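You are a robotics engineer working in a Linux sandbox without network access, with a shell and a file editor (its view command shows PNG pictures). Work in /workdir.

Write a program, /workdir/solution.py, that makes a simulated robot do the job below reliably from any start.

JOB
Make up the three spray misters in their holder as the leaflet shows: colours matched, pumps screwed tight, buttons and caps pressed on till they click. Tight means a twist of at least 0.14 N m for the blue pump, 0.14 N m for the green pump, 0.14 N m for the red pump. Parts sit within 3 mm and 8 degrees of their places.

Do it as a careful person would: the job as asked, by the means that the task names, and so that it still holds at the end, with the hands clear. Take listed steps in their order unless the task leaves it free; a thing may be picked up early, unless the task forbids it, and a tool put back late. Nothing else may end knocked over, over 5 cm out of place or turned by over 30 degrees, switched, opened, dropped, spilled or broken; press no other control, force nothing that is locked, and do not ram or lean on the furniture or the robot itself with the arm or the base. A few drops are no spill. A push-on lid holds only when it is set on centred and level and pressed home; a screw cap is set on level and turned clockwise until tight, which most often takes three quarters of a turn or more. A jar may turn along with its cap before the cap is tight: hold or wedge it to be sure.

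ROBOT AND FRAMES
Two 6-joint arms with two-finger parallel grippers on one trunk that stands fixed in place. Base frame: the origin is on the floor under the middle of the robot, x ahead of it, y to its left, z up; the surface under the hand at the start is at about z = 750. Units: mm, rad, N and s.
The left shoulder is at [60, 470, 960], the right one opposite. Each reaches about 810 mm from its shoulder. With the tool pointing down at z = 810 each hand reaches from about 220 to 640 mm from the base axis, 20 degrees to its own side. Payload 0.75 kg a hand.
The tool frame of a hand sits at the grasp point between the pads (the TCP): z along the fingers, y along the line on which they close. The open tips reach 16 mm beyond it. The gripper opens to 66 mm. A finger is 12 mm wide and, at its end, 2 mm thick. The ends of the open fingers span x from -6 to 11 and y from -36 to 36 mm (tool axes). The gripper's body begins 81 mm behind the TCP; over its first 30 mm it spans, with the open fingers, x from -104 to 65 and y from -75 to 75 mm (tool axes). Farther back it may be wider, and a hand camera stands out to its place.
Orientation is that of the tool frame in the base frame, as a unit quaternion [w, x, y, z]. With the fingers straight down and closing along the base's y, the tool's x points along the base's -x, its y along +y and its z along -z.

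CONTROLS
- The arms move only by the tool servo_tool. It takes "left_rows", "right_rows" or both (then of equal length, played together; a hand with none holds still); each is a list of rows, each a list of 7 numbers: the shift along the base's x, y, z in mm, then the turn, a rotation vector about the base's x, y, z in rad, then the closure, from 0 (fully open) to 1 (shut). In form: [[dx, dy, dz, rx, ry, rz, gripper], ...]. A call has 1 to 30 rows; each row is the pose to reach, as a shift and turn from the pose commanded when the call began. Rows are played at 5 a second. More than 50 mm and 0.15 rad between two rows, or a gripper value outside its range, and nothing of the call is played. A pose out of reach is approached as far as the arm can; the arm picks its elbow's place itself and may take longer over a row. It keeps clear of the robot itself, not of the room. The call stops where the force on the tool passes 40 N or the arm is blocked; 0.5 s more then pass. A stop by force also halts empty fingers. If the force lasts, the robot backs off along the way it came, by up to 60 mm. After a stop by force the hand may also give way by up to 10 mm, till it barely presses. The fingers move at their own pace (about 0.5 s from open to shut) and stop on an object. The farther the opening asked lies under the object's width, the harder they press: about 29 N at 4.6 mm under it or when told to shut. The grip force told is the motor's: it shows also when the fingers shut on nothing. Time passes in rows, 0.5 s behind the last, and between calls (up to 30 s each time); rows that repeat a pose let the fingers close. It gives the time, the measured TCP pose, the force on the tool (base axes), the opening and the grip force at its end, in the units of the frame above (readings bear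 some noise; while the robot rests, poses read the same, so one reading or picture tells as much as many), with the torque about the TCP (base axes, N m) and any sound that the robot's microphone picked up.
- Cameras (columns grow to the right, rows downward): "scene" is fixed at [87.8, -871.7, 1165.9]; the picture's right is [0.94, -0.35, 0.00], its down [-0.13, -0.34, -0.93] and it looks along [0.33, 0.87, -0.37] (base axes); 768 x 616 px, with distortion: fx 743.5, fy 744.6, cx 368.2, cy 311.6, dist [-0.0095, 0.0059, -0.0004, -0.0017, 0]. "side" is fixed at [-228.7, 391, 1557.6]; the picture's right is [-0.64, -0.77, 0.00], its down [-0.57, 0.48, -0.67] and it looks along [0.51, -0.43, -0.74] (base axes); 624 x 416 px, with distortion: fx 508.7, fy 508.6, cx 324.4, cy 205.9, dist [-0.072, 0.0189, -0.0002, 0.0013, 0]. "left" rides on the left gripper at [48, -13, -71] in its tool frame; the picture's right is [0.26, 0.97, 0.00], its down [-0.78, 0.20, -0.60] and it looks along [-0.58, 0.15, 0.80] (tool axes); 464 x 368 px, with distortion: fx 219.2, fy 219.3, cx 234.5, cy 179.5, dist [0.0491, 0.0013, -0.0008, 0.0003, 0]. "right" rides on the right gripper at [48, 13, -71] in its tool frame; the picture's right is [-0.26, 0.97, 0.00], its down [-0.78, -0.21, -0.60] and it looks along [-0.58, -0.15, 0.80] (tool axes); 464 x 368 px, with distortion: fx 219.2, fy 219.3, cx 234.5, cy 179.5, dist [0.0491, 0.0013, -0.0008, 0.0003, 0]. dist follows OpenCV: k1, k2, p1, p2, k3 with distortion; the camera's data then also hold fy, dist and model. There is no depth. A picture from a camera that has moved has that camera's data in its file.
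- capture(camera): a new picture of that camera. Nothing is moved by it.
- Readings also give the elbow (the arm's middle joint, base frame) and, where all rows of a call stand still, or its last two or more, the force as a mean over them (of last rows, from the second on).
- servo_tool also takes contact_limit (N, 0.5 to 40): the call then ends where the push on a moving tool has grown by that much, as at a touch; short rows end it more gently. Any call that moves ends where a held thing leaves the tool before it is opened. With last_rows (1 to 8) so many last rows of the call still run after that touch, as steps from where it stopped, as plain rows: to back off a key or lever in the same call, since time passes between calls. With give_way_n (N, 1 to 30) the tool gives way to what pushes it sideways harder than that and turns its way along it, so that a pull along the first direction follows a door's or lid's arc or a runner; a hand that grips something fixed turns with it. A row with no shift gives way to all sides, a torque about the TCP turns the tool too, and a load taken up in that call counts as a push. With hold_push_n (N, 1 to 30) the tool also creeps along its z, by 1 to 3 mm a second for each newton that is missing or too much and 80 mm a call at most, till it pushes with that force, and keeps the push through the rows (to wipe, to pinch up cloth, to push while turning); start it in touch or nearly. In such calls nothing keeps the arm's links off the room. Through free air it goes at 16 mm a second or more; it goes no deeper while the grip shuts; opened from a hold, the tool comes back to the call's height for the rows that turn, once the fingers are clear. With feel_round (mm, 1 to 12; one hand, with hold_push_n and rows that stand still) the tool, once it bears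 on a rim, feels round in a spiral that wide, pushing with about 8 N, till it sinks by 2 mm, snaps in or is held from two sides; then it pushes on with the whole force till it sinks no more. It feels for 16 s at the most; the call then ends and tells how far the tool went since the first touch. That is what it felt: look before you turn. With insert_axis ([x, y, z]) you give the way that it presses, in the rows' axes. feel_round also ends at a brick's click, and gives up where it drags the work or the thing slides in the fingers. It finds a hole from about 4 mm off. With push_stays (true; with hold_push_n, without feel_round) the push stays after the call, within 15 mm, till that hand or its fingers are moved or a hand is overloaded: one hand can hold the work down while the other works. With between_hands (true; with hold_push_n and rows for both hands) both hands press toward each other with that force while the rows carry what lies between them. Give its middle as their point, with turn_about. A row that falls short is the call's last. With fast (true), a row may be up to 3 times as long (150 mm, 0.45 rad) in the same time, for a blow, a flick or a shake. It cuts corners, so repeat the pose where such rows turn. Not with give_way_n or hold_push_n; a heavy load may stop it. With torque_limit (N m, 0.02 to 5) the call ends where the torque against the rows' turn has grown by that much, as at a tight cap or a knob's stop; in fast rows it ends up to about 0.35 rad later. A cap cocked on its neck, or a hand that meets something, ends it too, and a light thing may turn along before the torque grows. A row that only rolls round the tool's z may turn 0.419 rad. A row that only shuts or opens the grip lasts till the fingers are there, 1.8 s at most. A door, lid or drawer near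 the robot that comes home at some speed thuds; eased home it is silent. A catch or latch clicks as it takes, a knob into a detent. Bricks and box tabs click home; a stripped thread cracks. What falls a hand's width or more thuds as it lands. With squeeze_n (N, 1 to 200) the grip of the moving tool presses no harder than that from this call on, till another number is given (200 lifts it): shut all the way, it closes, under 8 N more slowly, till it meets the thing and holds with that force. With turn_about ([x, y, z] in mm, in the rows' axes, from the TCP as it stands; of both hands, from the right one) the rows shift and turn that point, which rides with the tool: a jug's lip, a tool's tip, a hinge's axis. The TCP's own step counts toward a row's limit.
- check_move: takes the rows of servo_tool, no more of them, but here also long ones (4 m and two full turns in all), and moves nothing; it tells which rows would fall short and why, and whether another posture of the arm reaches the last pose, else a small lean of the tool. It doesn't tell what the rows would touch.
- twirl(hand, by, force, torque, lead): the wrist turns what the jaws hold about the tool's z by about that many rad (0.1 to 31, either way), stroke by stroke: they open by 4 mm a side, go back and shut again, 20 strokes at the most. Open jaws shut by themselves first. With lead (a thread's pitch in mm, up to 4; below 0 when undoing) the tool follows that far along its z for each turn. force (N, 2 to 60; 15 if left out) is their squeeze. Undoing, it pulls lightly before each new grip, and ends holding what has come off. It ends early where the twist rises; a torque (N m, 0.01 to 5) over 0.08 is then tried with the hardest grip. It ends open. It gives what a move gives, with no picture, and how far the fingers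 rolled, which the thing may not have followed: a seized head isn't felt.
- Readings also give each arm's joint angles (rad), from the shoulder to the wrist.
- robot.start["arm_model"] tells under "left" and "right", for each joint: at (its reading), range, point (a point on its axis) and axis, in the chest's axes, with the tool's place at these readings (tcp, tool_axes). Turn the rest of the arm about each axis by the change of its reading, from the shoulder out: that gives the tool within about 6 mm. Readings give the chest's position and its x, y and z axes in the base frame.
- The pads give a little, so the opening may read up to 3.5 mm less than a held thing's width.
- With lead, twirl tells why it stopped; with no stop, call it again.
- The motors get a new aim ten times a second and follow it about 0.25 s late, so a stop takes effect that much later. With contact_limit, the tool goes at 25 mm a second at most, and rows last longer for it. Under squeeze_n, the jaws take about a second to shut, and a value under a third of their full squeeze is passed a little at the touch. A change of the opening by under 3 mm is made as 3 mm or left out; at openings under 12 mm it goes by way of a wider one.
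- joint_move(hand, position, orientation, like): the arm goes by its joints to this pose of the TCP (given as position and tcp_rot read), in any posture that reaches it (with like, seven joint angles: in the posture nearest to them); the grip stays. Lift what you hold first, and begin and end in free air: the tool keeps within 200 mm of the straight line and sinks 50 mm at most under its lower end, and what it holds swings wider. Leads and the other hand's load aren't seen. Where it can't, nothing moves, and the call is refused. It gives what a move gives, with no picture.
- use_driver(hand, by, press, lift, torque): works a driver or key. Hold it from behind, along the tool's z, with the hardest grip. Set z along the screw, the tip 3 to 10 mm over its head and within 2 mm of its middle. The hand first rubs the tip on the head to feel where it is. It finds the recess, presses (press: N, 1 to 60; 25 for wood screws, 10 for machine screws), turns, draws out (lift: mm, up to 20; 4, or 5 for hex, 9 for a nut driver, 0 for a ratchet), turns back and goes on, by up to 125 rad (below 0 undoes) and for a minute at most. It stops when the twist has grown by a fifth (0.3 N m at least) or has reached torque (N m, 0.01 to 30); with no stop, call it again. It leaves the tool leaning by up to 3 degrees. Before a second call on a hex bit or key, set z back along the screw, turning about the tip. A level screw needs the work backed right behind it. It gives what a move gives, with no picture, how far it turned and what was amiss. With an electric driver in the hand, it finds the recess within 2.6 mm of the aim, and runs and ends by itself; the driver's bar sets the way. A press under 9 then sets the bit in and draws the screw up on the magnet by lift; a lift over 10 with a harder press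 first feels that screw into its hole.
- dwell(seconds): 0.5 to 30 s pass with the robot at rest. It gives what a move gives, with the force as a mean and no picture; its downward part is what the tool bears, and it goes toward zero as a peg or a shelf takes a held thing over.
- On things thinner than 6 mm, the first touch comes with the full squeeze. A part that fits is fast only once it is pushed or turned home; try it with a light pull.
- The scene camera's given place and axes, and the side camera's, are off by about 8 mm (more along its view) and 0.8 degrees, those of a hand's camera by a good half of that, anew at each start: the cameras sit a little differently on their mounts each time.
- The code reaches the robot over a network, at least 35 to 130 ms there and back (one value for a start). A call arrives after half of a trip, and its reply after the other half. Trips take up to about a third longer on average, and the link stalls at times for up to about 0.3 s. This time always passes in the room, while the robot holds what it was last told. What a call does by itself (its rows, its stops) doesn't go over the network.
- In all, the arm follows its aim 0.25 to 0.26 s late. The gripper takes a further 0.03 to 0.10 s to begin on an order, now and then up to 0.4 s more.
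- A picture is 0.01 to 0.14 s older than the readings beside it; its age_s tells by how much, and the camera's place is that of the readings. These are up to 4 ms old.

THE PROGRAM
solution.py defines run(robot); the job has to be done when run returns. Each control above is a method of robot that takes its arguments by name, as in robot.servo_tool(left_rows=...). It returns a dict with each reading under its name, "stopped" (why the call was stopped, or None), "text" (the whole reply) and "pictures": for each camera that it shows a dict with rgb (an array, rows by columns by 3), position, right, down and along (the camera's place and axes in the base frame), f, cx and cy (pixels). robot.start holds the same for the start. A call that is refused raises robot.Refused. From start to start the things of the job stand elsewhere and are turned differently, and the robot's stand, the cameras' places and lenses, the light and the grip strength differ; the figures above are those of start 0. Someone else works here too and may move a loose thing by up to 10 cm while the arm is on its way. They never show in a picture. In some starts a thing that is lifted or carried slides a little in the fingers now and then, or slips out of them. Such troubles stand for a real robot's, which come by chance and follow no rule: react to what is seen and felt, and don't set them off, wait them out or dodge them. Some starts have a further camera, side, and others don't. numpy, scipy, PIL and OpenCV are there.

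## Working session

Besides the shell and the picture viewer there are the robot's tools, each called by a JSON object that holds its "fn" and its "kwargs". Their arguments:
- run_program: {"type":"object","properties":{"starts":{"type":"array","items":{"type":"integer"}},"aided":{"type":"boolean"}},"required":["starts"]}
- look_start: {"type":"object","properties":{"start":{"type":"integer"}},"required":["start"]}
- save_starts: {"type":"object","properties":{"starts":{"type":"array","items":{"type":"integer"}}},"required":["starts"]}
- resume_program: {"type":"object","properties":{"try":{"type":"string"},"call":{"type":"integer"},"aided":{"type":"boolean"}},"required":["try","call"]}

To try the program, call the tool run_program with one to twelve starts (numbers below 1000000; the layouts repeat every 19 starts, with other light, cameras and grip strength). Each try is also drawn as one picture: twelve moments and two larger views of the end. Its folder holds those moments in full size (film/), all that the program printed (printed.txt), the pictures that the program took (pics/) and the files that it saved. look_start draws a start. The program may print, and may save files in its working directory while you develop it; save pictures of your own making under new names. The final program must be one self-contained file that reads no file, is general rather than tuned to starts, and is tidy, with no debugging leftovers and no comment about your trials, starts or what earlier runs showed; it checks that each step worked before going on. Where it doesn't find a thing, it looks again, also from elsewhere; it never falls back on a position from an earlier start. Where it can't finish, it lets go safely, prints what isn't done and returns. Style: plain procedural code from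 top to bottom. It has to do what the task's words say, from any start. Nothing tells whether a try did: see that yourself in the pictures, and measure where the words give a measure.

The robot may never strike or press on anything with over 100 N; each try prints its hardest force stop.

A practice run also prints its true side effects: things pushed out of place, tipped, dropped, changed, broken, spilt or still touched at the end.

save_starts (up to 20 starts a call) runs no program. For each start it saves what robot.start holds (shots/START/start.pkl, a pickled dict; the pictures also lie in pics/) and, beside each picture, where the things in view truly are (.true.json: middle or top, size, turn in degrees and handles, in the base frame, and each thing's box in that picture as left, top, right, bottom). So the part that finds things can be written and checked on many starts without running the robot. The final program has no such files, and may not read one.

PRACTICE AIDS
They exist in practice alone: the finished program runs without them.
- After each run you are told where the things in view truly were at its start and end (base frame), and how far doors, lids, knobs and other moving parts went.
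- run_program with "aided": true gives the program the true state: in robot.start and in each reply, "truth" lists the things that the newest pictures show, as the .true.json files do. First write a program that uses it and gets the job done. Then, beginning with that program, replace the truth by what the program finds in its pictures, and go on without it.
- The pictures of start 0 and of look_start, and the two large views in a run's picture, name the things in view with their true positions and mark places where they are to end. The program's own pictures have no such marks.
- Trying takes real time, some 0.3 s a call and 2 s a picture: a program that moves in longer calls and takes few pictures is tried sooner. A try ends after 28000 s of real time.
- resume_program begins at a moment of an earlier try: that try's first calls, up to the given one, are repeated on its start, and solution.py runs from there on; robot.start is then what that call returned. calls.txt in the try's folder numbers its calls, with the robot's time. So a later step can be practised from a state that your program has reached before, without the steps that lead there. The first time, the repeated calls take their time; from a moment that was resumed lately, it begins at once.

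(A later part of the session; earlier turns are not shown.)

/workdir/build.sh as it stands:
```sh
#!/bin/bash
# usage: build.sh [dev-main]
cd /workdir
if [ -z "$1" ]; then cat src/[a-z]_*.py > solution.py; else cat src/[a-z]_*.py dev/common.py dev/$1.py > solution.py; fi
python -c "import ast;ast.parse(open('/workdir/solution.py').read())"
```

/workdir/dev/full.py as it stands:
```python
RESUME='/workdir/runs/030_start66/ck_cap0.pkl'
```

```bash
cd /workdir; cat src/g_ops.py; cat dev/common.py
```

```text
# ---------------------------------------------------------------- choosing the hand's poses

GRIP_HEIGHT = dict(bottle=110., ring=8.6, tube=112., pump=10.5, button=12.5, cap=20.)
GRIP_WIDTH = dict(bottle=24., ring=35., tube=23., pump=29.4, button=13.6, cap=23.)
# The height of a part's foot in its bottle's frame, or a bottle's in the holder's.
SEAT = dict(bottle=12., ring=94., tube=7.5, pump=105.5, button=136., cap=124.5)
# Heights over the seat: where the part begins to go in, down to which it is led, and above which a stop is a miss.
ENTRY = dict(bottle=22., ring=26., tube=113., pump=17., button=7., cap=27.)
REST = dict(bottle=0., ring=1., tube=7.5, pump=4., button=1., cap=1.5)
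STUCK = dict(bottle=9., ring=12., tube=24., pump=11., button=4., cap=5.5)
# Where a part is aimed in one try after another: along the camera's way, which pictures tell worst, and across it.
ASIDES = [(0., 0.), (0., 0.), (.9, 0.), (-.9, 0.), (0., .8), (0., -.8), (1.7, 0.), (-1.7, 0.)]
ANY_TURN, HALF_TURNS = np.radians(np.arange(0, 360, 15)), np.array([0, np.pi])


def gripper_points(gap):
    def box(x, y, z):
        return np.mgrid[x[0]:x[1]:complex(0, 2 + abs(x[1] - x[0]) // 12), y[0]:y[1]:complex(0, 2 + abs(y[1] - y[0]) // 12), z:z:1j].reshape(3, -1).T

    points = [box((-24, 24), (-75, 75), -81), box((35, 66), (-32, 32), -72), box((35, 66), (-32, 32), -92),
              box((-104, -50), (-24, 24), -88), box((-28, 28), (-30, 30), -135)]
    for side in -1, 1:
        for k in np.linspace(0, 1, 7):
            points.append(box((-2 - 22 * k, 8 + 16 * k), (side * gap / 2, side * (gap / 2 + 3 + 32 * k)), 16 - 68 * k))
    return np.vstack(points)


def clearance(world, points, but):
    """How near these points come to the robot's beam or to any known thing but those named."""
    least = min(50., np.maximum(points[:, 0] - BEAM_FRONT, points[:, 2] - BEAM_TOP).min())
    for thing in world.things:
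        at = place_of(thing)
        if all(thing is not b for b in but) and root_of(thing).kind != 'hand' and np.linalg.norm(at[:2, 3] - points[0, :2]) < 350:
            p = apply(inv(at), points)
            for size, z0, z1 in solids(thing.kind):
                aside = np.hypot(p[:, 0], p[:, 1]) - size if np.isscalar(size) else (np.abs(p[:, :2]) - size).max(1)
                least = min(least, np.maximum(aside, p[:, 2] - z1).min())
    return least


def swivel_of(hand, T):
    return wrapped(heading(T[:3, 1]) - np.pi / 2 - heading(T[:3, 3] - hand.shoulder))


def usable(world, hand, poses, lift, gap, but, margin=.18):
    """The indices of the poses that the hand reaches, also that far above, without meeting anything; the easiest first."""
    points = gripper_points(gap)
    room = [clearance(world, apply(T, points), but) for T in poses]
    for k in np.argsort([abs(swivel_of(hand, T)) + max(0, 14 - r) / 6 for T, r in zip(poses, room)]):
        if room[k] > 20 * margin and all(joints_for(hand, raised(poses[k], height), margin) is not None for height in (lift, 0)):
            yield k


def grip_point(thing):
    return apply(place_of(thing), GRIP_HEIGHT[thing.kind] * UP)


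def grip_pose(part, azimuth, tilt):
    """A pump is taken on the axis that the wrist rolls about."""
    return hand_pose(grip_point(part), azimuth, tilt) @ pose([2.5 * (part.kind == 'pump'), 0, 0])


def seat_of(world, kind, colour):
    """What a part sits on, and its pose there."""
    if kind == 'bottle':
        return world.holder, pose([POCKET_X[colour], POCKET_Y, SEAT[kind]])
    return world.fitted['bottle', colour], pose(SEAT[kind] * UP)


def seat_place(world, kind, colour):
    parent, local = seat_of(world, kind, colour)
    return place_of(parent) @ local


def stack_on(world, parent):
    return [] if parent is None or parent is world.holder else [parent] + [t for t in world.things if t.parent is parent]


def hover_of(kind):
    return ENTRY[kind] + (14. if kind == 'tube' else 24.)


def lift_of(part):
    return 105. if part.kind == 'tube' else 45.


def turn_at_seat(world, hand, kind, colour, grasp, margin=.18):
    """The turn on its seat with which a part, lying so in the hand, is best put there; None where there is none."""
    turns = HALF_TURNS if kind == 'bottle' else ANY_TURN
    poses = [seat_place(world, kind, colour) @ pose(R=rot(turn * UP)) @ inv(grasp) for turn in turns]
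    but = stack_on(world, seat_of(world, kind, colour)[0])
    return next((turns[k] for k in usable(world, hand, poses, hover_of(kind) - 8, GRIP_WIDTH[kind] + 16, but, margin)), None)


def plan_grip(world, part, colour, tilts):
    """The hand, azimuth and least tilt with which a part can be taken and put on the seat of this colour, or None."""
    for tilt in np.radians(tilts):
        for hand in sorted(world.hands, key=lambda h: np.linalg.norm(grip_point(part) - h.shoulder)):
            reach = max(np.linalg.norm((p - hand.shoulder)[:2]) for p in (grip_point(part), seat_place(world, part.kind, colour)[:3, 3]))
            if reach > 610 + 220 * np.sin(tilt):
                continue
            azimuths = ANY_TURN + heading(grip_point(part) - hand.shoulder)
            poses = [grip_pose(part, azimuth, tilt) for azimuth in azimuths]
            for k in usable(world, hand, poses, lift_of(part), GRIP_WIDTH[part.kind] + 20, [part] + stack_on(world, part.parent)):
                if turn_at_seat(world, hand, part.kind, colour, inv(poses[k]) @ place_of(part)) is not None:
                    return hand, azimuths[k], tilt
                if part.kind != 'bottle':
                    break
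    return None


# ---------------------------------------------------------------- picking and placing

def lower(world, hand, goal, point, until=0., looks=(), watch=(), longest=6., push=8.):
    """Steps down till this point of the hand is that high over its place in the pose goal(), looking at the given heights.

    It ends early at a click or where something bears the hand up with that push, and gives the height reached.
    The watched things have to stay in their places.
    """
    def height():
        return (apply(place_of(hand), point) - apply(goal(), point))[2]

    looks, behind, clicks = list(looks), 0., world.clicks
    for count in range(60):
        if looks and height() < looks[0]:
            looks = [mark for mark in looks if mark < height() - 1]
            look(world, hand)
            if gone(watch):
                raise Setback('it has been moved')
        here, left = place_of(hand), height() - until
        if left < .6 or world.clicks > clicks:
            break
        drop, turn = min(left, np.clip(.3 * left, 1.8, longest)), between(here, goal())[3:]
        turn = turn * (left > 10 and count % 2 and np.linalg.norm(turn) > .013)
        miss = apply(goal(), point) - apply(here, point)
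        step(world, hand, miss, -drop, turn, here[:3, :3] @ point)
        went = left + until - height()
        behind = max(0, behind + .85 * drop - max(went, 0))
        trace(world, hand, miss, drop, went, behind)
        if went > .7 * drop:
            hand.rub = (hand.rub + hand.force[2]) / 2
        if behind > 12 + push or hand.force[2] > push + max(0, hand.rub - 3) and went < .5 * drop:
            break
    return height()


def lift(world, hand, height):
    """Goes straight up, in steps that keep the held part on its line. It ends early at a click."""
    start, point, clicks = place_of(hand), (hand.held.T[:3, 3] + PAD) / 2, world.clicks
    move(world, hand, raised(start, 4), 3.)
    for count in range(30):
        here = place_of(hand)
        miss, turn = apply(raised(start, height), point) - apply(here, point), between(here, start)[3:]
        if miss[2] < 3 or world.clicks > clicks:
            break
        step(world, hand, miss, min(miss[2], 5 + 3 * count, 14), turn * (count % 2 and np.linalg.norm(turn) > .013), here[:3, :3] @ point)


def take_in_hand(world, hand, part):
    """The closed fingers have centred the part and lined it up; the rest of its pose in the hand is as last seen."""
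    part.home = part.parent, part.T
    T = inv(place_of(hand)) @ place_of(part)
    axis, grip = T[:3, 2], apply(T, GRIP_HEIGHT[part.kind] * UP)
    R = rot(np.cross(axis, unit(axis * [1, 0, 1]))) @ T[:3, :3]
    reset(world, part, pose(grip * [1, 0, 1] - R[:, 2] * GRIP_HEIGHT[part.kind], R), [1., .5, .8, .01, .02, .05], hand)
    hand.held, part.hits, part.misses = part, 0, 0


def pick(world, hand, part, azimuth, tilt):
    def goal():
        return grip_pose(part, azimuth, tilt)

    if part.parent is None:
        loosen(world, part, SLID_ON_TOP * [1, 1, 0, 0, 0, .5])
    part.hits, world.hint = 0, place_of(part)[:3, 3]
    view_from(world, hand, raised(goal(), 45))
    if not seen(part):
        move(world, hand, raised(goal(), 30))
        look(world, hand)
    if not part.hits:
        lose_track(world, part, 'it is not where it was')
    hand.closure = max(0., 1 - (GRIP_WIDTH[part.kind] + 20) / OPEN)
    if lower(world, hand, goal, PAD, looks=[26, 6], watch=[part], longest=8.) > 4:
        raise Setback('something is in the way of the hand')
    # Fingers that meet a light part at full pace can shoot it away, so they first shut gently.
    for squeeze in 7., 9. if part.kind == 'tube' else 200.:
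        set_fingers(world, hand, 0, squeeze)
    D('gap', hand.gap)
    if abs(hand.gap - GRIP_WIDTH[part.kind] + 1.5) > 4.5:
        set_fingers(world, hand, GRIP_WIDTH[part.kind] + 20)
        lose_track(world, part, 'the fingers have missed it')
    guided = part.kind == 'tube' or part.parent is not None
    take_in_hand(world, hand, part)
    if guided:
        lift(world, hand, lift_of(part))
    else:
        look(world, hand)
        move(world, hand, raised(place_of(hand), 25), 8.)
    look(world, hand)


def let_go(world, hand, parent, T, spread):
    part, hand.held = hand.held, None
    reset(world, part, T, spread, parent)
    set_fingers(world, hand, GRIP_WIDTH[part.kind] + 16)
    move(world, hand, raised(place_of(hand), 35), 12.)
    look(world, hand)


def put(world, hand, colour):
    """Leads the held part onto the seat of this colour, presses it home if it is a button or a cap, and lets go.

    Where that fails the part goes back, to be gripped anew.
    """
    part, kind = hand.held, hand.held.kind
    parent, local = seat_of(world, kind, colour)
    turn = next((t for margin in (.15, .06) if (t := turn_at_seat(world, hand, kind, colour, part.T, margin)) is not None), None)
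    if turn is None:
        put_back(world, hand)
        raise Setback('its seat is out of reach with this grip')
    local = local @ pose(R=rot(turn * UP))

    def goal():
        T = place_of(parent) @ local @ inv(part.T)
        return nudged(T, np.r_[aside @ [np.cross(T[:3, 1], UP), T[:3, 1]] * [1, 1, 0], 0, 0, 0])

    def miss():
        return np.hypot(*(goal() @ part.T - place_of(part))[:2, 3])

    aside, entry, clicks, snaps = np.zeros(2), ENTRY[kind], world.clicks, kind in ('button', 'cap')
    if parent is not world.holder:
        loosen(world, parent, [.3, .3, 0, .003, .003, .01])
    view = view_from(world, hand, raised(goal(), hover_of(kind)))
    stand = [world.holder] + stack_on(world, parent)
    if not any(map(seen, stand)) and any(thing.support is not None for thing in stand):
        find_holder(world, view)
        raise Setback('the holder has been moved')
    for aside in np.array(ASIDES):
        if part.misses > 2 or joints_for(hand, raised(goal(), entry), 0.) is None:
            break
        height = lower(world, hand, goal, part.T[:3, 3], entry + 1, [entry + 14, entry + 5], stand)
        if height < entry + 3 and miss() < (6 if kind == 'tube' else 3):
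            D('GATE', nm(part), round(height, 1), gate(world, hand, goal, parent))
            height = lower(world, hand, goal, part.T[:3, 3], REST[kind], [entry + 2] + [14.] * (kind == 'cap'), longest=8. if kind == 'tube' else 3.)
        D('LOWERED', nm(part), round(height, 1), hand.force, aside, round(hand.rub, 1), round(miss(), 1))
        if snaps and height < STUCK[kind] and miss() < 3 and world.clicks == clicks:
            height = lower(world, hand, goal, part.T[:3, 3], -8., longest=2., push=26.)
            D('PRESSED', round(height, 1), hand.force)
        if world.clicks == clicks if snaps else height > STUCK[kind]:
            ease(world, hand)
            if world.clicks == clicks:
                lift(world, hand, entry + 15 - height)
            if world.clicks == clicks or not snaps:
                loosen(world, part, SLID_IN_HAND / 4)
                loosen(world, parent, SLID_ON_TOP / 2)
                look(world, hand)
                continue
            lower(world, hand, goal, part.T[:3, 3], 0.)
        part.clicked = snaps
        ease(world, hand)
        let_go(world, hand, parent, raised(local, 5. * (kind == 'pump')), [.5, .5, 2.5, .02, .02, .03])
        return
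    put_back(world, hand)
    raise Setback('it does not go onto its seat')


def ease(world, hand):
    """Takes the push off, so that the hand does not plunge when it opens."""
    for _ in range(8):
        if hand.force[2] > 5:
            step(world, hand, np.zeros(3), min(hand.force[2] / 2.5, 6), np.zeros(3), PAD)


def put_back(world, hand):
    part = hand.held
    parent, T = part.home

    def goal():
        return place_of(parent) @ T @ inv(part.T)

    view_from(world, hand, raised(goal(), lift_of(part)))
    lower(world, hand, goal, part.T[:3, 3], .5)
    let_go(world, hand, parent, T, [2., 2., 1., .01, .01, .05])


# ---------------------------------------------------------------- screwing

STROKE, THREAD_PITCH = 3.8, 3.
# The twist that is aimed at and the least that counts, both with room for the wrist's friction over the 0.14 N m asked for.
TWIST, LEAST_TWIST = .25, .21


def twist_of(world, hand):
    return world.reply[hand.name + '_ft_torque'][2]


def roll(world, hand, angle, rests=0, **options):
    """Rolls the tool clockwise about its own axis, following the thread down."""
    turns = np.linspace(0, angle, int(angle / .1) + 2)[1:]
    poses = [hand.sent @ pose([0, 0, turn * THREAD_PITCH / (2 * np.pi)], rot(turn * UP)) for turn in turns]
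    send(world, hand, poses + poses[-1:] * rests, **options)


def stroke(world, hand):
    """Turns what the fingers hold by a stroke or till it resists. Gives the twist that it has then borne twice at rest."""
    lead = between(chain(hand, hand.q)[0], hand.sent)
    try:
        for _ in range(3):
            if twist_of(world, hand) < .15:
                roll(world, hand, STROKE / 3, torque_limit=.18)
        if twist_of(world, hand) < .15:
            return 0.
    except Setback as stop:
        if 'torque' not in str(stop):
            raise
        send(world, hand, [nudged(hand.sent, lead * [1, 1, 1, 1, 1, 0])] * 3)
    twists = [0., 0.]
    while len(twists) < 14 and sorted(twists)[-2] < TWIST:
        roll(world, hand, .035, 2)
        twists.append(twist_of(world, hand))
    D('TWISTS', np.array(twists[2:]) * 100)
    return sorted(twists)[-2]


def screw_tight(world, pump):
    """Turns the pump, centred anew for each stroke, till it is down on its seat and bears the twist."""
    def effort(hand):
        return max(np.linalg.norm((grip_point(pump) - hand.shoulder)[:2]), 500 + 10 * hand.parked)

    def goal():
        return grip_pose(pump, heading(grip_point(pump) - hand.shoulder) + STROKE / 2, 0.)

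    for hand in sorted(world.hands, key=effort):
        if joints_for(hand, raised(goal(), 10.)) is not None:
            break
    else:
        raise Setback('no hand reaches it upright')
    stand, borne = [world.holder] + stack_on(world, pump.parent), 0.
    for _ in range(9):
        view = view_from(world, hand, raised(goal(), 26))
        D('SCREW', hand.name, borne, pump.support, pump.T[:3, 3], true_of('pump', grip_point(pump)), holder_place(world) * [1, 1, 57.3])
        if gone(stand):
            find_holder(world, view)
            raise Setback('the holder has been moved')
        if borne >= LEAST_TWIST and seen(pump) and pump.T[2, 3] < SEAT['pump'] + 2:
            return
        hand.closure = 1 - 46 / OPEN
        if lower(world, hand, goal, PAD, looks=[16, 6], watch=stand) > 4:
            raise Setback('something is in the way of the hand')
        set_fingers(world, hand, 0)
        borne = stroke(world, hand) if abs(hand.gap - GRIP_WIDTH['pump']) < 4.5 else 0.
        set_fingers(world, hand, 46)
        loosen(world, pump, [0, 0, 1.5, 0, 0, 0])
    raise Setback('it does not get tight')


# ---- dev harness
import pickle, sys, time, os, traceback
np.set_printoptions(precision=1, suppress=True, linewidth=220)
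DEV = Record(cap=2300, at=-9, bias=None, n=0, pics=0, log=None, truth=None, draw=True, steps=False, drag=False, tcp=None, tcp0=None, replies=[])
def D(*a):
    print(f'[{DEV.n}]', *a, file=DEV.log, flush=True)
class Proxy:
    def __init__(s, r): s.r = r; s.start = r.start; s.Refused = r.Refused
    def __getattr__(s, k):
        def f(**kw):
            DEV.n += 1
            if DEV.n > DEV.cap: raise RuntimeError('too many calls')
            o = getattr(s.r, k)(**kw)
            DEV.replies.append((DEV.n, k, {a: b for a, b in o.items() if a != 'pictures'}))
            if o.get('stopped'): D('STOPPED', k, o['stopped'], '|', ' '.join(l for l in o['text'].split('\n') if ': [' not in l and 'finger_gap' not in l and 'gripper_force' not in l))
            elif 'reach' in o['text'] or 'short' in o['text']: D('TEXT', k, extra(o))
            elif 'sound' in o['text'] or 'heard' in o['text']: D('SOUND', [l for l in o['text'].split('\n') if 'sound' in l or 'heard' in l])
            if k == 'capture' and 'truth' in o:
                new = o['truth']['things'] if isinstance(o['truth'], dict) else o['truth']
                tcp = [np.array(o[h + '_position']) for h in ('left', 'right') if h + '_position' in o] or DEV.tcp
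                for a, b in zip(DEV.truth or [], new):
                    A, B = np.array(a['centre']), np.array(b['centre'])
                    free = min(np.linalg.norm(B - p) for p in tcp) > 75 or min(np.linalg.norm(A - p) for p in DEV.tcp0) > 75
                    if a['name'] == b['name'] and (np.linalg.norm(A - B) > 12 and free and not DEV.drag or abs(a['tilt'] - b['tilt']) > 12): D('TRUTH', a['name'], A, a['tilt'], '->', B, b['tilt'])
                DEV.truth, DEV.tcp0 = new, tcp
            if 'left_position' in o: DEV.tcp = [np.array(o[h + '_position']) for h in ('left', 'right')]
            return o
        return f
def nm(t): return t.kind[:3] + ('' if t.colour is None else 'RGB'[t.colour])
_look = look
def look(world, hand):
    v = _look(world, hand)
    near = sorted(world.things, key=lambda t: np.linalg.norm(grip_point(t) - place_of(hand)[:3, 3]) if t.kind in DRUMS else 90)
    D('look', hand.name[0], place_of(hand)[:3, 3], ' '.join(f'{nm(t)}:{t.support:.2f}' for t in near[:7] if t.support is not None),
      '' if hand.held is None else f'gap {hand.gap} held p={apply(hand.held.T, GRIP_HEIGHT[hand.held.kind] * UP)} ax={np.degrees(hand.held.T[:2, 2])}')
    if hand.held is not None and hand.held.kind != 'bottle' and DEV.truth:
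        part = hand.held; T = place_of(hand); ax = np.array([np.cross(T[:3, 1], UP), T[:3, 1], UP]); P = place_of(part)
        bs = [t for t in known(world, 'bottle') if np.linalg.norm(place_of(t)[:2, 3] - P[:2, 3]) < 15]
        a, b = true_of(part.kind, P[:3, 3]), true_of('bottle', P[:3, 3])
        if bs and a and b and np.linalg.norm(np.array(a[0][:2]) - b[0][:2]) < 20:
            mid = dict(ring=4.6, tube=57.5, pump=18.5, button=7.4, cap=14.8)[part.kind]
            DEV.bias, DEV.at = ax @ (apply(P, mid * UP) - apply(place_of(bs[0]), 60 * UP) - np.array(a[0]) + b[0]), DEV.n
            D('   bias', nm(part), DEV.bias, a[2], b[2])
    if DEV.draw: cv2.imwrite(f'o{DEV.n:04d}.jpg', overlay(world, v), [1, 80])
    return v
def checkpoint(world, name):
    r = world.robot; world.robot = None
    pickle.dump((world, DEV.n), open(f'ck_{name}.pkl', 'wb')); world.robot = r
    D('CHECKPOINT', name)
def restore(robot, path):
    world, DEV.n = pickle.load(open(path, 'rb')); world.robot = Proxy(robot)
    if not hasattr(world, 'home'): world.home = getattr(world, 'first_place', None)
    if world.home is None: world.home = world.first_place = holder_place(pickle.load(open(os.path.dirname(path) + '/ck_survey.pkl', 'rb'))[0])
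    for t in world.things:
        if not hasattr(t, 'fast'): t.fast = t.kind in ('pump', 'button', 'cap') and any(t is f for f in world.fitted.values())
    for h in world.hands:
        if not hasattr(h, 'span'): h.span, h.rub, h.range[2, 0] = 602.7, 0., .4
    return world
def fresh(robot): return _new_world(Proxy(robot))
def true_of(kind, near):
    c = [t for t in DEV.truth or [] if t['name'].endswith(kind)]
    if not c: return None
    t = min(c, key=lambda t: np.linalg.norm(np.array(t['centre'][:2]) - near[:2]))
    return t['centre'], t['yaw'], t['tilt'], t['foot_top_z']
_run = run; _new_world = new_world
def run(robot):
    global new_world
    DEV.log = open('log.txt', 'w'); t = time.time()
    new_world = lambda r: restore(robot, RESUME) if RESUME else _new_world(Proxy(robot))
    try: (main if 'main' in globals() else _run)(robot)
    except Exception: D(traceback.format_exc()); print(traceback.format_exc()[-600:])
    pickle.dump(DEV.replies, open('replies.pkl', 'wb')); pickle.dump(DEV.moves, open('moves.pkl', 'wb'))
    print('calls', DEV.n, 'real', round(time.time() - t))
RESUME = None
def overlay(w,v,s=2,things=None):
    im=cv2.resize((255*(v.rgb[:,:,::-1]/255)**.7).astype('uint8'),None,fx=s,fy=s,interpolation=cv2.INTER_CUBIC)
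    for c in cv2.findContours((v.blind>0).astype('uint8'),cv2.RETR_LIST,cv2.CHAIN_APPROX_SIMPLE)[0]: cv2.polylines(im,[c*s],True,(200,100,0),1)
    for t in things or w.things:
        if t.kind=='rack':continue
        T=place_of(t);E,sh=visible_edges(w,v,t.kind,t.colour,T,t)
        if len(E)==0:continue
        u,n,g=in_picture(v.hand.lens,inv(camera_of(v.hand))@T,E);off,cl=find_edges(v.image,u,n,E[:,9],2)
        for a,o,ww in zip(u,off,cl): cv2.circle(im,tuple(np.round((a+.5)*s-.5).astype(int).tolist()),1,(0,255,255) if ww>.25 and abs(o)<.9 else (255,0,255),-1)
        if t.support is not None: cv2.putText(im,f'{t.support:.2f}',tuple((u.max(0)*s).astype(int).tolist()),0,.4,(0,255,0),1)
    return im
def trace(world, hand, miss, drop, went, behind):
    out = unit((place_of(hand)[:3, 3] - hand.shoulder) * [1, 1, 0])
    D('   step', np.array([miss @ out, miss @ np.cross(UP, out), miss[2]]), f'drop {drop:.1f} went {went:.1f} behind {behind:.1f} F', hand.force)
def gate(world, hand, goal, parent):
    part = hand.held; T = place_of(hand); ax = np.array([np.cross(T[:3, 1], UP), T[:3, 1], UP])
    miss = ax @ (apply(goal(), part.T[:3, 3]) - place_of(part)[:3, 3])
    a, b = true_of(part.kind, place_of(part)[:3, 3]), true_of('bottle', place_of(parent)[:3, 3])
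    if a is None or b is None or parent.kind != 'bottle' or np.linalg.norm(np.array(a[0][:2]) - b[0][:2]) > 20 or DEV.at < DEV.n - 6: return f'miss {miss}'
    return f'miss {miss} bias {DEV.bias}'
def extra(o): return ' '.join(l for l in o['text'].split('\n') if ': [' not in l and 'finger_gap' not in l and 'gripper_force' not in l)
_fit_mount = fit_mount; _survey = survey
_take = take_picture
def survey(world, hand, *kinds):
    global take_picture
    rec = []
    def take_picture(w, h):
        v = _take(w, h); rec.append(({k: x for k, x in w.reply.items()}, v.rgb)); return v
    try: _survey(world, hand, *kinds)
    finally: take_picture = _take
    pickle.dump((world.robot.start, rec), open(f'survey_{hand.name}.pkl', 'wb'))
    D('FOUND', ' '.join(f'{nm(t)}{place_of(t)[:2, 3].round().astype(int).tolist()}{t.hits}/{t.misses}'.replace(' ', '') for t in world.things))

_drag = slide
def slide(*a):
    DEV.drag = True
    try: return _drag(*a)
    finally: DEV.drag = False
_send = send
DEV.moves = []
def send(world, hand, poses, **options):
    q0 = hand.q.copy(); c0 = hand.q + lag_of(hand)
    try: return _send(world, hand, poses, **options)
    finally:
        DEV.moves.append((DEV.n, hand.name, sys._getframe(1).f_code.co_name, len(poses), q0, c0, hand.q.copy(), hand.q + lag_of(hand), hand.force.copy(), hand.sag.copy(), hand.held and hand.held.kind))
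        if len(DEV.moves) % 50 == 0: pickle.dump(DEV.moves, open('moves.pkl', 'wb'))
```

```bash
cd /workdir; cp -r src src_v7; echo "RESUME='/workdir/runs/030_start70/ck_cap0.pkl'" > dev/full.py; ./build.sh full; grep -n "CHECKPOINT cap" runs/030_start70/log.txt; grep -h "DRAG\|HOLDER" runs/030_start70/log.txt | cut -c1-220; cat dev/ed.py; ls runs | tail -8
```

```text
1206:[1333] CHECKPOINT cap2
1261:[1384] CHECKPOINT cap1
1317:[1436] CHECKPOINT cap0
[22] DRAG left [  0.    5.   32.3 -51. ] 524 [617.8]
[51] HOLDER [ 430.8   86.4 -107.7] 0.9968652037617555 ([425.0, 90.0, 767.0], -107.0, 0, [750.0, 784.0])
[51] DRAG left [  0.    5.   32.3 -51. ] 408 [495.2]
[80] HOLDER [ 383.2   82.1 -109.9] 0.9968553459119497 ([378.0, 85.0, 767.0], -109.0, 0, [750.0, 784.0])
[80] DRAG left [  0.    5.   16.3 -56. ] 203 [287.9]
[108] HOLDER [ 328.3   84.4 -111.8] 0.9800664451827242 ([323.0, 86.0, 767.0], -111.0, 0, [750.0, 784.0])
[108] DRAG left [-100.     5.   -34.1  -12.7] 184 [245.9]
[140] HOLDER [ 298.5   38.7 -111.4] 0.9892857142857143 ([293.0, 39.0, 767.0], -110.0, 0, [750.0, 784.0])
[140] DRAG right [100.    5.  160.9  40.2] 229 [191.8]
[167] HOLDER [ 295.1  -11.  -109. ] 0.9292929292929293 ([292.0, -9.0, 767.0], -108.0, 0, [750.0, 784.0])
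[167] DRAG right [100.    5.  126.8  31.8] 84 [45.3]
[191] HOLDER [ 300.5  -24.6 -107.1] 0.928395061728395 ([298.0, -22.0, 767.0], -106.0, 0, [750.0, 784.0])
[191] DRAG left [-100.     5.   -63.1   14.9] 44 [35.2]
[217] HOLDER [ 301.6  -41.9 -109.1] 0.9097222222222222 ([299.0, -41.0, 767.0], -108.0, 0, [750.0, 784.0])
[217] DRAG right [100.    5.  126.8  31.8] 38 [20.8]
[241] HOLDER [ 306.8  -54.  -107.2] 0.9215189873417722 ([305.0, -51.0, 767.0], -106.0, 0, [750.0, 784.0])
def sub(f,a,b,c=1):
    f='/workdir/'+f; s=open(f).read(); assert a in s,(f,a); open(f,'w').write(s.replace(a,b,c))
def block(f,a,b,new):
    f='/workdir/'+f; s=open(f).read(); i=s.index(a); j=s.index(b,i+1) if b else len(s); open(f,'w').write(s[:i]+new+s[j:])
030_start68
030_start70
030_start72
030_start75
031_start70
032_start70
033_start66
034_start66
```

{"fn": "resume_program", "kwargs": {"try": "030_start70", "call": 1436, "aided": true}}

```text
start 70: the program ran to its end; ended at 2163 s after 359 calls; force stops 0; side effects: none; picture: runs/035_start70/film.png
truly, at the start (base frame, mm): bottle holder middle [474.0, 96.0, 767.0], turned -105.0 degrees; blue bottle middle [533.0, 335.0, 814.0], turned -82.0 degrees; blue neck ring middle [434.0, 412.0, 758.0], turned -90.0 degrees; dip tube middle [525.0, -174.0, 818.0], turned -88.0 degrees; green bottle middle [534.0, 487.0, 814.0], turned -96.0 degrees; green neck ring middle [433.0, 342.0, 758.0], turned -90.0 degrees; dip tube middle [527.0, -234.0, 818.0], turned -88.0 degrees; red bottle middle [534.0, 411.0, 814.0], turned -87.0 degrees; red neck ring middle [434.0, 482.0, 758.0], turned -90.0 degrees; dip tube middle [529.0, -294.0, 818.0], turned -88.0 degrees; blue pump middle [469.0, -166.0, 772.0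], turned -88.0 degrees; spray button middle [421.0, -168.0, 761.0], turned -88.0 degrees; dust cap middle [378.0, -191.0, 769.0], turned -88.0 degrees; green pump middle [474.0, -306.0, 772.0], turned -88.0 degrees; spray button middle [423.0, -228.0, 761.0], turned -88.0 degrees; dust cap middle [380.0, -251.0, 769.0], turned -88.0 degrees
truly, at the end (base frame, mm): bottle holder middle [311.0, -52.0, 767.0], turned -129.0 degrees; blue bottle middle [378.0, 22.0, 822.0], turned -129.0 degrees; blue neck ring middle [377.0, 22.0, 860.0], turned -161.0 degrees; green bottle middle [315.0, -55.0, 822.0], turned -129.0 degrees; green neck ring middle [316.0, -55.0, 860.0], turned -155.0 degrees; red bottle middle [253.0, -132.0, 822.0], turned -129.0 degrees; red neck ring middle [253.0, -131.0, 860.0], turned 178.0 degrees; blue pump middle [378.0, 22.0, 886.0], turned -62.0 degrees; spray button middle [378.0, 22.0, 905.0], turned -92.0 degrees; dust cap middle [378.0, 22.0, 902.0], turned -133.0 degrees; green pump middle [315.0, -55.0, 886.0], turned -65.0 degrees; spray button middle [315.0, -55.0, 905.0], turned -87.0 degrees; dust cap middle [315.0, -55.0, 902.0], turned -86.0 degrees; red pump middle [253.0, -132.0, 886.0], turned -62.0 degrees; spray button middle [253.0, -132.0, 905.0], turned -55.0 degrees; dust cap middle [253.0, -132.0, 902.0], turned -88.0 degrees
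holder: stopped in row 2 (right hand): the arm was blocked (hand on something outside); the commanded pose is now the measured one
holder: stopped in row 2 (right hand): the arm was blocked; the commanded pose is now the measured one
holder: stopped in row 2 (right hand): the arm was blocked; the commanded pose is now the measured one
holder: stopped in row 2 (right hand): the arm was blocked; the commanded pose is now the measured one
holder: stopped in row 1 (right hand): the arm was blocked; the commanded pose is now the measured one
holder: stopped in row 2 (right hand): the arm was blocked; the commanded pose is now the measured one
holder: stopped in row 2 (right hand): the arm was blocked; the commanded pose is now the measured one
gave up at the holder
The three misters are made up.
calls 1795 real 607
```

```bash
cd /workdir; sed -n '/CHECKPOINT return/,$p' runs/035_start70/log.txt | cut -c1-230 | head -150
```

```text
[1494] CHECKPOINT return
[1494] ROOM 23
[1494] DRAG right [140.   68.  120.5  11.9] 407 [413.1]
[1496] look r [ 334.6 -206.3  857.3] rinR:0.58 botR:0.83 cap:0.59 hol:0.75 
[1497]    step [ -2.8  -1.1 -75.2] drop 12.0 went 12.9 behind 0.0 F [0.9 1.5 2. ]
[1498]    step [  0.   -0.5 -62.2] drop 12.0 went 12.3 behind 0.0 F [ 0.7 -0.5  3.1]
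[1499]    step [ -0.2   1.3 -50. ] drop 12.0 went 11.9 behind 0.0 F [0.6 0.1 1.8]
[1500]    step [ -0.4  -0.4 -38.1] drop 11.4 went 11.7 behind 0.0 F [0.3 0.3 2.5]
[1501] look r [ 333.2 -208.6  808.7] hol:0.82 
[1502]    step [  0.    0.  -26.5] drop 7.9 went 7.9 behind 0.0 F [0.3 0.9 1.4]
[1503]    step [  0.2   0.1 -18.6] drop 5.6 went 5.5 behind 0.0 F [2.1 0.7 2.3]
[1504]    step [  0.2   0.4 -13.1] drop 3.9 went 3.6 behind 0.0 F [1.6 0.8 2.4]
[1505]    step [-0.1  0.4 -9.5] drop 2.8 went 2.8 behind 0.0 F [1.7 1.5 1.9]
[1506]    step [ 0.1  0.3 -6.6] drop 2.0 went 2.7 behind 0.0 F [0.6 0.7 2.1]
[1507]    step [ 0.4 -0.7 -4. ] drop 1.8 went 1.9 behind 0.0 F [-0.8 -0.4  2.3]
[1508]    step [ 1.3 -0.9 -2.1] drop 1.8 went 3.2 behind 0.0 F [-1.1 -1.1  2. ]
[1508] HOOKED [ 306.9  -53.7 -106.8] to [ 293.   -21.1 -116. ] ([305.0, -51.0, 767.0], -106.0, 0, [750.0, 784.0])
[1508]    haul 1.5 [-2.6 -1.  -1.1 -0.2  0.2 -0. ] [-1.1 -1.1  2. ] [ 4.1  0.9 -6.7]
[1509]    haul 9.0 [-6.3  6.6 -1.6  0.  -0.1  0.2] [1.  0.4 0.3] [ 1.1  0.9 -6.1]
[1510]    haul 11.9 [-9.3  7.4 -5.1 -0.1 -0.2 -0.7] [ 9.   1.3 -2.2] [-5.   4.6 -2.6]
[1511]    haul 18.1 [-15.6   9.3  -6.3  -0.1   0.   -0.5] [ 9.6  2.  -2.4] [-7.3  7.9 -0.4]
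[1512]    haul 29.8 [-24.   17.7  -4.7  -0.1   0.1   0.3] [ 7.5  1.8 -3.7] [-6.2  6.5  0.3]
[1513]    haul 39.6 [-33.1  21.8  -3.3   0.1   0.3   0.1] [ 8.4  1.6 -2.4] [-5.5  7.9 -0.3]
[1514]    haul 46.4 [-37.1  27.9  -3.1  -0.2  -0.1  -0.7] [ 9.3  2.5 -2.5] [-8.8  8.9 -0.5]
[1515]    haul 52.7 [-42.7  30.9  -3.    0.   -0.2  -0.3] [10.1  0.  -1.9] [-12.1  10.6  -0.7]
[1516]    haul 52.9 [-42.4  31.5  -3.4   0.1  -0.6  -0.6] [12.8  0.5 -2.4] [-17.9  13.6  -0.4]
[1517]    haul 53.0 [-42.7  31.4  -3.2  -0.1  -0.5  -0.9] [12.3 -5.9 -2.2] [-23.6  16.6  -0.8]
[1518]    haul 53.2 [-42.8  31.7  -2.3  -0.2  -0.4  -0.7] [14.3 -7.2 -1.4] [-29.2  19.2  -1.8]
[1519]    haul 53.5 [-42.8  32.1  -2.1   0.3  -0.5   0.1] [19.3 -6.5 -0.3] [-34.8  21.3  -2.1]
[1520]    haul 53.4 [-42.7  32.2  -2.   -0.   -0.4  -0.6] [21.1 -5.8 -1.4] [-39.7  22.9  -2.2]
[1521]    haul 53.6 [-42.8  32.2  -1.8   0.   -0.3  -0.7] [22.2 -8.4 -1.1] [-44.5  24.3  -2.5]
[1522]    haul 53.8 [-42.8  32.6  -1.5   0.   -0.3  -0.7] [25.8 -6.3 -1.4] [-49.3  25.4  -2.9]
[1523] STOPPED servo_tool stopped in row 2 (right hand): the arm was blocked (hand on something outside); the commanded pose is now the measured one | t: 1780.8 stops so far: 1 stopped in row 2 (right hand): the arm was blocked (h
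[1523] SETBACK holder stopped in row 2 (right hand): the arm was blocked (hand on something outside); the commanded pose is now the measured one
[1525] ROOM 25
[1525] DRAG right [140.   68.  120.5  11.9] 407 [413.1]
[1527] look r [ 338.  -200.4  851.5] hol:0.23 
[1529] look r [289.4 -83.5 957.6] cap:0.24 cap:0.28 pumG:0.00 hol:0.16 
[1531] look r [321.4 -88.8 957.9] cap:0.20 pumG:0.00 hol:0.18 
[1533] look r [271.3 -56.6 962.1] cap:0.07 hol:0.15 pumG:0.00 botG:0.34 
[1533] ROOM 13
[1533] DRAG left [-50.  -68.  -69.5 -11.9] 541 [444.5]
[1537] look l [239.4  27.3 844.9] hol:0.88 
[1538]    step [  4.   -0.9 -63.6] drop 12.0 went 12.6 behind 0.0 F [0.6 0.2 2.5]
[1539]    step [  1.4  -0.8 -51.1] drop 12.0 went 11.0 behind 0.0 F [ 0.4 -1.2  2.5]
[1540]    step [  0.    0.2 -40.1] drop 12.0 went 11.9 behind 0.0 F [ 0.8 -0.6  1.8]
[1541] look l [239.5  23.4 809.2] hol:0.84 
[1542]    step [ -0.2   0.3 -28.2] drop 8.4 went 8.4 behind 0.0 F [ 1.  -0.6  2.3]
[1543]    step [  0.    0.2 -19.8] drop 5.9 went 6.2 behind 0.0 F [ 0.7 -0.8  1.8]
[1544]    step [ -0.1   0.3 -13.6] drop 4.1 went 3.8 behind 0.0 F [-0.5 -1.   2.1]
[1545]    step [-0.4  0.4 -9.8] drop 2.9 went 3.3 behind 0.0 F [ 0.6 -1.7  1.9]
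[1546]    step [-0.4  0.5 -6.5] drop 1.9 went 1.8 behind 0.0 F [ 0.3 -1.7  1.5]
[1547]    step [ 0.1  0.6 -4.7] drop 1.8 went 1.8 behind 0.0 F [ 0.9 -1.4  1.5]
[1548]    step [ 0.   0.1 -3. ] drop 1.8 went 3.1 behind 0.0 F [ 0.5 -0.2  1.1]
[1548] HOOKED [ 285.3  -51.9 -115. ] to [ 321.2  -58.9 -126.4] ([284.0, -49.0, 767.0], -114.0, 0, [750.0, 784.0])
[1548]    haul -0.5 [-0.4  0.7 -0.1  0.2  0.2 -0.4] [ 0.5 -0.2  1.1] [ 0.6  1.7 -6.5]
[1549]    haul 8.1 [ 8.5  3.4 -2.7  0.5 -0.1  0. ] [-2.3  4.8  2.8] [ 1.7 -2.7 -4. ]
[1550]    haul 11.0 [10.8 -2.8 -4.1  0.3  0.5 -0.6] [-7.6 10.   2.3] [ 9.  -1.6 -2.6]
[1551]    haul 12.3 [11.9 -4.5 -5.1  0.   0.3 -0.9] [-8.3  8.3  3.1] [17.9  1.1 -1.5]
[1552]    haul 16.3 [15.9 -4.9 -4.9  0.1 -0.1 -0.6] [-6.7  6.  -0.5] [24.1  4.1 -0.6]
[1553]    haul 22.1 [21.8 -4.1 -4.5 -0.1 -0.1 -0.8] [-12.7   8.2   8.6] [28.4  6.2 -0.1]
[1554]    haul 35.9 [35.7 -3.4 -0.1 -0.1 -0.2  0.4] [-10.7   7.2   4.5] [24.9  6.9 -1. ]
[1555]    haul 44.6 [44.4 -4.3  0.7  0.1  0.2  0.4] [-12.1  11.    7.5] [26.4  7.1 -1.9]
[1556]    haul 53.7 [53.4 -5.8  1.5  0.  -0.1 -0.2] [-7.1  5.2  0. ] [27.5  7.9 -2.5]
[1557]    haul 60.3 [59.9 -6.8  2.  -0.2 -0.1 -0.3] [-10.7   6.7   4.9] [26.8  9.  -3.1]
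[1564] look r [303.9 -89.4 963.4] cap:0.74 hol:0.92 
[1564] HOLDER [ 318.8  -60.3 -127.4] 0.9223300970873787 ([317.0, -58.0, 767.0], -126.0, 0, [750.0, 784.0])
[1564] ROOM 25
[1564] DRAG right [140.   68.  120.5  11.9] 509 [446.7]
[1566] look r [ 292.4 -213.4  855.6] rinR:0.62 botR:0.57 hol:0.95 
[1567]    step [  0.9  -0.1 -74.2] drop 12.0 went 12.6 behind 0.0 F [ 0.4 -0.6  2.7]
[1568]    step [  1.2   0.5 -61.5] drop 12.0 went 12.9 behind 0.0 F [-0.7 -1.2  1.6]
[1569]    step [  1.9  -2.9 -48.6] drop 12.0 went 12.3 behind 0.0 F [-1.9 -1.3  2.3]
[1570]    step [  1.5  -0.2 -36.3] drop 10.9 went 11.0 behind 0.0 F [-2.9 -2.4  1.5]
[1571] look r [ 292.6 -213.1  807.1] hol:0.81 
[1572]    step [  0.7  -0.8 -25.8] drop 7.7 went 7.3 behind 0.0 F [-2.4 -1.2  2.5]
[1573]    step [ -0.5   0.2 -18.5] drop 5.5 went 5.0 behind 0.0 F [-1.9 -1.   2.2]
[1574]    step [ -0.9   0.2 -13.4] drop 4.0 went 3.6 behind 0.0 F [-0.5 -0.1  2.2]
[1575]    step [-2.2  0.4 -9.8] drop 2.9 went 2.7 behind 0.0 F [0.2 0.6 1.7]
[1576]    step [-2.5  0.5 -7.1] drop 2.1 went 1.6 behind 0.2 F [2.  0.3 1.6]
[1577]    step [-1.  -0.  -5.5] drop 1.8 went 1.9 behind 0.0 F [1.  0.9 1.6]
[1578]    step [-0.9 -0.2 -3.5] drop 1.8 went 2.1 behind 0.0 F [1.8 0.4 1.2]
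[1579]    step [-0.3 -0.4 -1.5] drop 1.5 went 1.8 behind 0.0 F [-0.4  0.6  1.3]
[1579] HOOKED [ 319.4  -60.5 -127.2] to [ 317.2  -24.9 -136.7] ([317.0, -58.0, 767.0], -126.0, 0, [750.0, 784.0])
[1579]    haul 0.2 [-0.8 -0.3 -0.3  0.7 -0.2 -0.2] [-0.4  0.6  1.3] [-0.2 -5.6 -4. ]
[1580]    haul 8.7 [-7.   5.8 -1.9  0.   0.1 -0.2] [-1.6 -1.5  2.7] [ 1.4 -2.8 -2.4]
[1581]    haul 13.7 [-8.5 10.8 -3.  -0.4  0.1 -0.5] [-1.8 -3.6  2.8] [-0.4  1.9 -1.4]
[1582]    haul 16.1 [-6.7 14.9 -2.9 -0.5 -0.2 -0.7] [-0.2 -6.7  2. ] [-6.8  6.6 -1.6]
[1583]    haul 29.9 [-15.7  25.5  -2.5   0.3  -0.    0.5] [ 1.2 -4.8  1.2] [-5.6  2.6 -1.9]
[1584]    haul 30.7 [-15.   26.9  -2.8  -0.1   0.1  -0.9] [ 3.1 -8.4  2.9] [-12.7   8.7  -1.6]
[1585]    haul 31.6 [-14.   28.7  -3.5  -0.2  -0.4  -1.3] [  7.7 -10.2   4.5] [-21.5  13.4  -1.1]
[1586]    haul 32.4 [-13.4  30.   -4.1  -0.2  -0.8  -1.5] [ 10.7 -12.9  -0.1] [-31.6  17.3  -0.7]
[1587]    haul 32.8 [-13.4  30.4  -4.1  -0.1  -0.9  -1.2] [ 16.  -15.4   0.1] [-42.   21.2  -0.7]
[1588]    haul 33.1 [-13.3  30.9  -4.2   0.3  -1.   -0.5] [ 21.6 -13.1   0.4] [-49.7  20.9  -0.5]
[1589] STOPPED servo_tool stopped in row 2 (right hand): the arm was blocked; the commanded pose is now the measured one | t: 1890.0 stops so far: 2 stopped in row 2 (right hand): the arm was blocked; the commanded pose is now the
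[1589] SETBACK holder stopped in row 2 (right hand): the arm was blocked; the commanded pose is now the measured one
[1591] ROOM 26
[1591] DRAG right [140.   68.  120.5  11.9] 505 [445.2]
[1593] look r [ 294.  -217.4  850.4] rinR:0.00 hol:0.54 
[1595] look r [299.1 -94.7 955.2] cap:0.53 pumG:0.93 hol:0.85 
[1595] ROOM 26
[1595] DRAG right [140.   68.  120.5  11.9] 546 [459.6]
[1597] look r [ 278.  -207.8  854.6] rinR:0.44 hol:0.96 
[1598]    step [  1.5  -2.1 -73.2] drop 12.0 went 13.1 behind 0.0 F [1.  0.4 1.6]
[1599]    step [  0.7  -0.  -60.2] drop 12.0 went 11.5 behind 0.0 F [ 0.7 -0.1  2.9]
[1600]    step [  0.2  -0.1 -48.7] drop 12.0 went 11.8 behind 0.0 F [1.  0.6 2.4]
[1601]    step [ -1.1   0.1 -36.9] drop 11.1 went 10.9 behind 0.0 F [1.1 0.3 3.3]
[1602] look r [ 279.9 -207.3  807.5] hol:0.82 
[1603]    step [ -0.3  -1.  -26.2] drop 7.9 went 7.5 behind 0.0 F [ 1.3 -0.3  2. ]
[1604]    step [ -0.7  -0.3 -18.7] drop 5.6 went 5.5 behind 0.0 F [1.  0.4 2.4]
[1605]    step [ -0.7  -0.1 -13.2] drop 4.0 went 4.6 behind 0.0 F [2.2 1.  2.3]
[1606]    step [-0.4 -0.1 -8.6] drop 2.6 went 2.9 behind 0.0 F [1.4 1.4 3.4]
[1607]    step [-0.4 -0.2 -5.7] drop 1.8 went 2.2 behind 0.0 F [0.3 1.3 1.9]
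[1608]    step [-0.1 -0.2 -3.6] drop 1.8 went 1.6 behind 0.0 F [-0.4 -0.4  1.9]
[1609]    step [ 0.4 -0.4 -2. ] drop 1.8 went 2.7 behind 0.0 F [-0.2  0.   1.5]
[1609] HOOKED [ 313.7  -57.  -130. ] to [ 313.6  -21.5 -139.3] ([311.0, -54.0, 767.0], -129.0, 0, [750.0, 784.0])
[1609]    haul -0.1 [-0.8 -0.5 -0.8  0.6  0.2 -0.1] [-0.2  0.   1.5] [-0.4 -4.7 -3.3]
[1610]    haul 8.3 [-7.6  5.1 -2.2 -0.2  0.5  0. ] [-2.6 -2.7  1.4] [ 2.3 -1.1 -1.9]
[1611]    haul 15.7 [-7.3 14.  -2.  -0.5 -0.2 -0.4] [-1.2 -4.   2.1] [ 0.1  0.4 -2.2]
[1612]    haul 17.2 [-6.  16.5 -2.9 -0.1 -0.5 -0.9] [ 0.6 -7.3  3.7] [-7.2  6.  -1.4]
[1613]    haul 17.9 [-5.8 17.3 -3.  -0.  -0.4 -1. ] [ 5.  -9.8  3.2] [-15.6  11.8  -1.4]
[1614]    haul 18.7 [-4.9 18.8 -3.7 -0.  -0.8 -1.1] [  8.5 -12.7   3.8] [-25.4  16.4  -0.9]
[1615]    haul 19.1 [-4.9 19.4 -3.7 -0.1 -0.5 -1.4] [ 12.1 -19.1   5.4] [-35.6  20.7  -1. ]
[1616]    haul 19.4 [-4.8 19.8 -3.6  0.1 -0.6 -1.1] [ 19.6 -15.6   2.9] [-43.3  20.7  -1.2]
[1617] STOPPED servo_tool stopped in row 2 (right hand): the arm was blocked; the commanded pose is now the measured one | t: 1931.1 stops so far: 3 stopped in row 2 (right hand): the arm was blocked; the commanded pose is now the
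[1617] SETBACK holder stopped in row 2 (right hand): the arm was blocked; the commanded pose is now the measured one
[1619] ROOM 26
[1619] DRAG right [140.   68.  120.5  11.9] 546 [459.5]
[1621] look r [ 278.7 -209.4  851.8] rinR:0.54 hol:0.96 
[1622]    step [  2.1  -0.3 -70.5] drop 12.0 went 12.6 behind 0.0 F [0.9 0.2 2.1]
[1623]    step [  0.4   1.  -57.9] drop 12.0 went 11.7 behind 0.0 F [0.7 0.6 2.1]
[1624]    step [ -0.1   0.5 -46.2] drop 12.0 went 12.3 behind 0.0 F [1.8 0.3 2.4]
[1625] look r [ 280.4 -206.7  815.4] hol:0.83 
[1626]    step [ -1.   -0.8 -34.1] drop 10.2 went 10.3 behind 0.0 F [0.9 0.4 3.2]
[1627]    step [ -0.3  -1.2 -23.8] drop 7.1 went 7.2 behind 0.0 F [0.9 0.7 2.4]
[1628]    step [ -0.6  -1.3 -16.6] drop 5.0 went 5.7 behind 0.0 F [0.6 0.7 3.1]
[1629]    step [ -0.2  -0.5 -10.9] drop 3.3 went 3.1 behind 0.0 F [0.4 0.4 2.2]
[1630]    step [ 0.   0.2 -7.8] drop 2.3 went 1.7 behind 0.3 F [ 1.1 -0.3  3. ]
[1631]    step [ 0.1  0.3 -6.1] drop 1.8 went 2.5 behind 0.0 F [ 0.4 -0.8  2.6]
[1632]    step [ 0.5  0.4 -3.6] drop 1.8 went 1.7 behind 0.0 F [ 0.1 -1.   2.4]
[1633]    step [ 0.3  0.5 -1.9] drop 1.8 went 1.5 behind 0.1 F [ 1.2 -0.2  2.2]
[1633] HOOKED [ 313.7  -56.9 -130. ] to [ 313.8  -21.6 -139.3] ([311.0, -54.0, 767.0], -129.0, 0, [750.0, 784.0])
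[1633]    haul -0.5 [ 0.5 -0.2  0.4  0.3  0.2 -0.9] [ 1.2 -0.2  2.2] [-1.8 -3.3 -3.9]
[1634]    haul 9.1 [-6.   7.  -0.1  0.2 -0.   0.2] [-0.1 -0.5  2.5] [-0.6 -2.  -3.3]
[1635]    haul 15.0 [-9.3 11.9 -2.1 -0.6  0.3 -0.5] [-1.6 -4.9  1.9] [-1.1  2.5 -1.4]
[1636]    haul 16.4 [-7.1 14.9 -2.3 -0.5 -0.2 -0.8] [ 0.9 -8.1  2.6] [-7.   8.9 -1.3]
[1637]    haul 17.5 [-5.9 16.8 -3.2 -0.2 -0.3 -0.8] [  4.4 -12.8   3.7] [-14.9  14.6  -0.5]
[1638]    haul 18.4 [-4.4 18.8 -3.9  0.1 -0.7 -1.3] [  6.5 -14.9   4. ] [-25.1  18.9   0.1]
[1639]    haul 18.9 [-4.4 19.4 -3.9  0.1 -0.6 -1.2] [ 12.  -18.6   4.6] [-35.8  23.   -0.1]
[1640]    haul 19.2 [-4.5 19.7 -3.8  0.1 -0.6 -1.3] [ 17.6 -15.9   0.6] [-43.6  22.9  -0.2]
```

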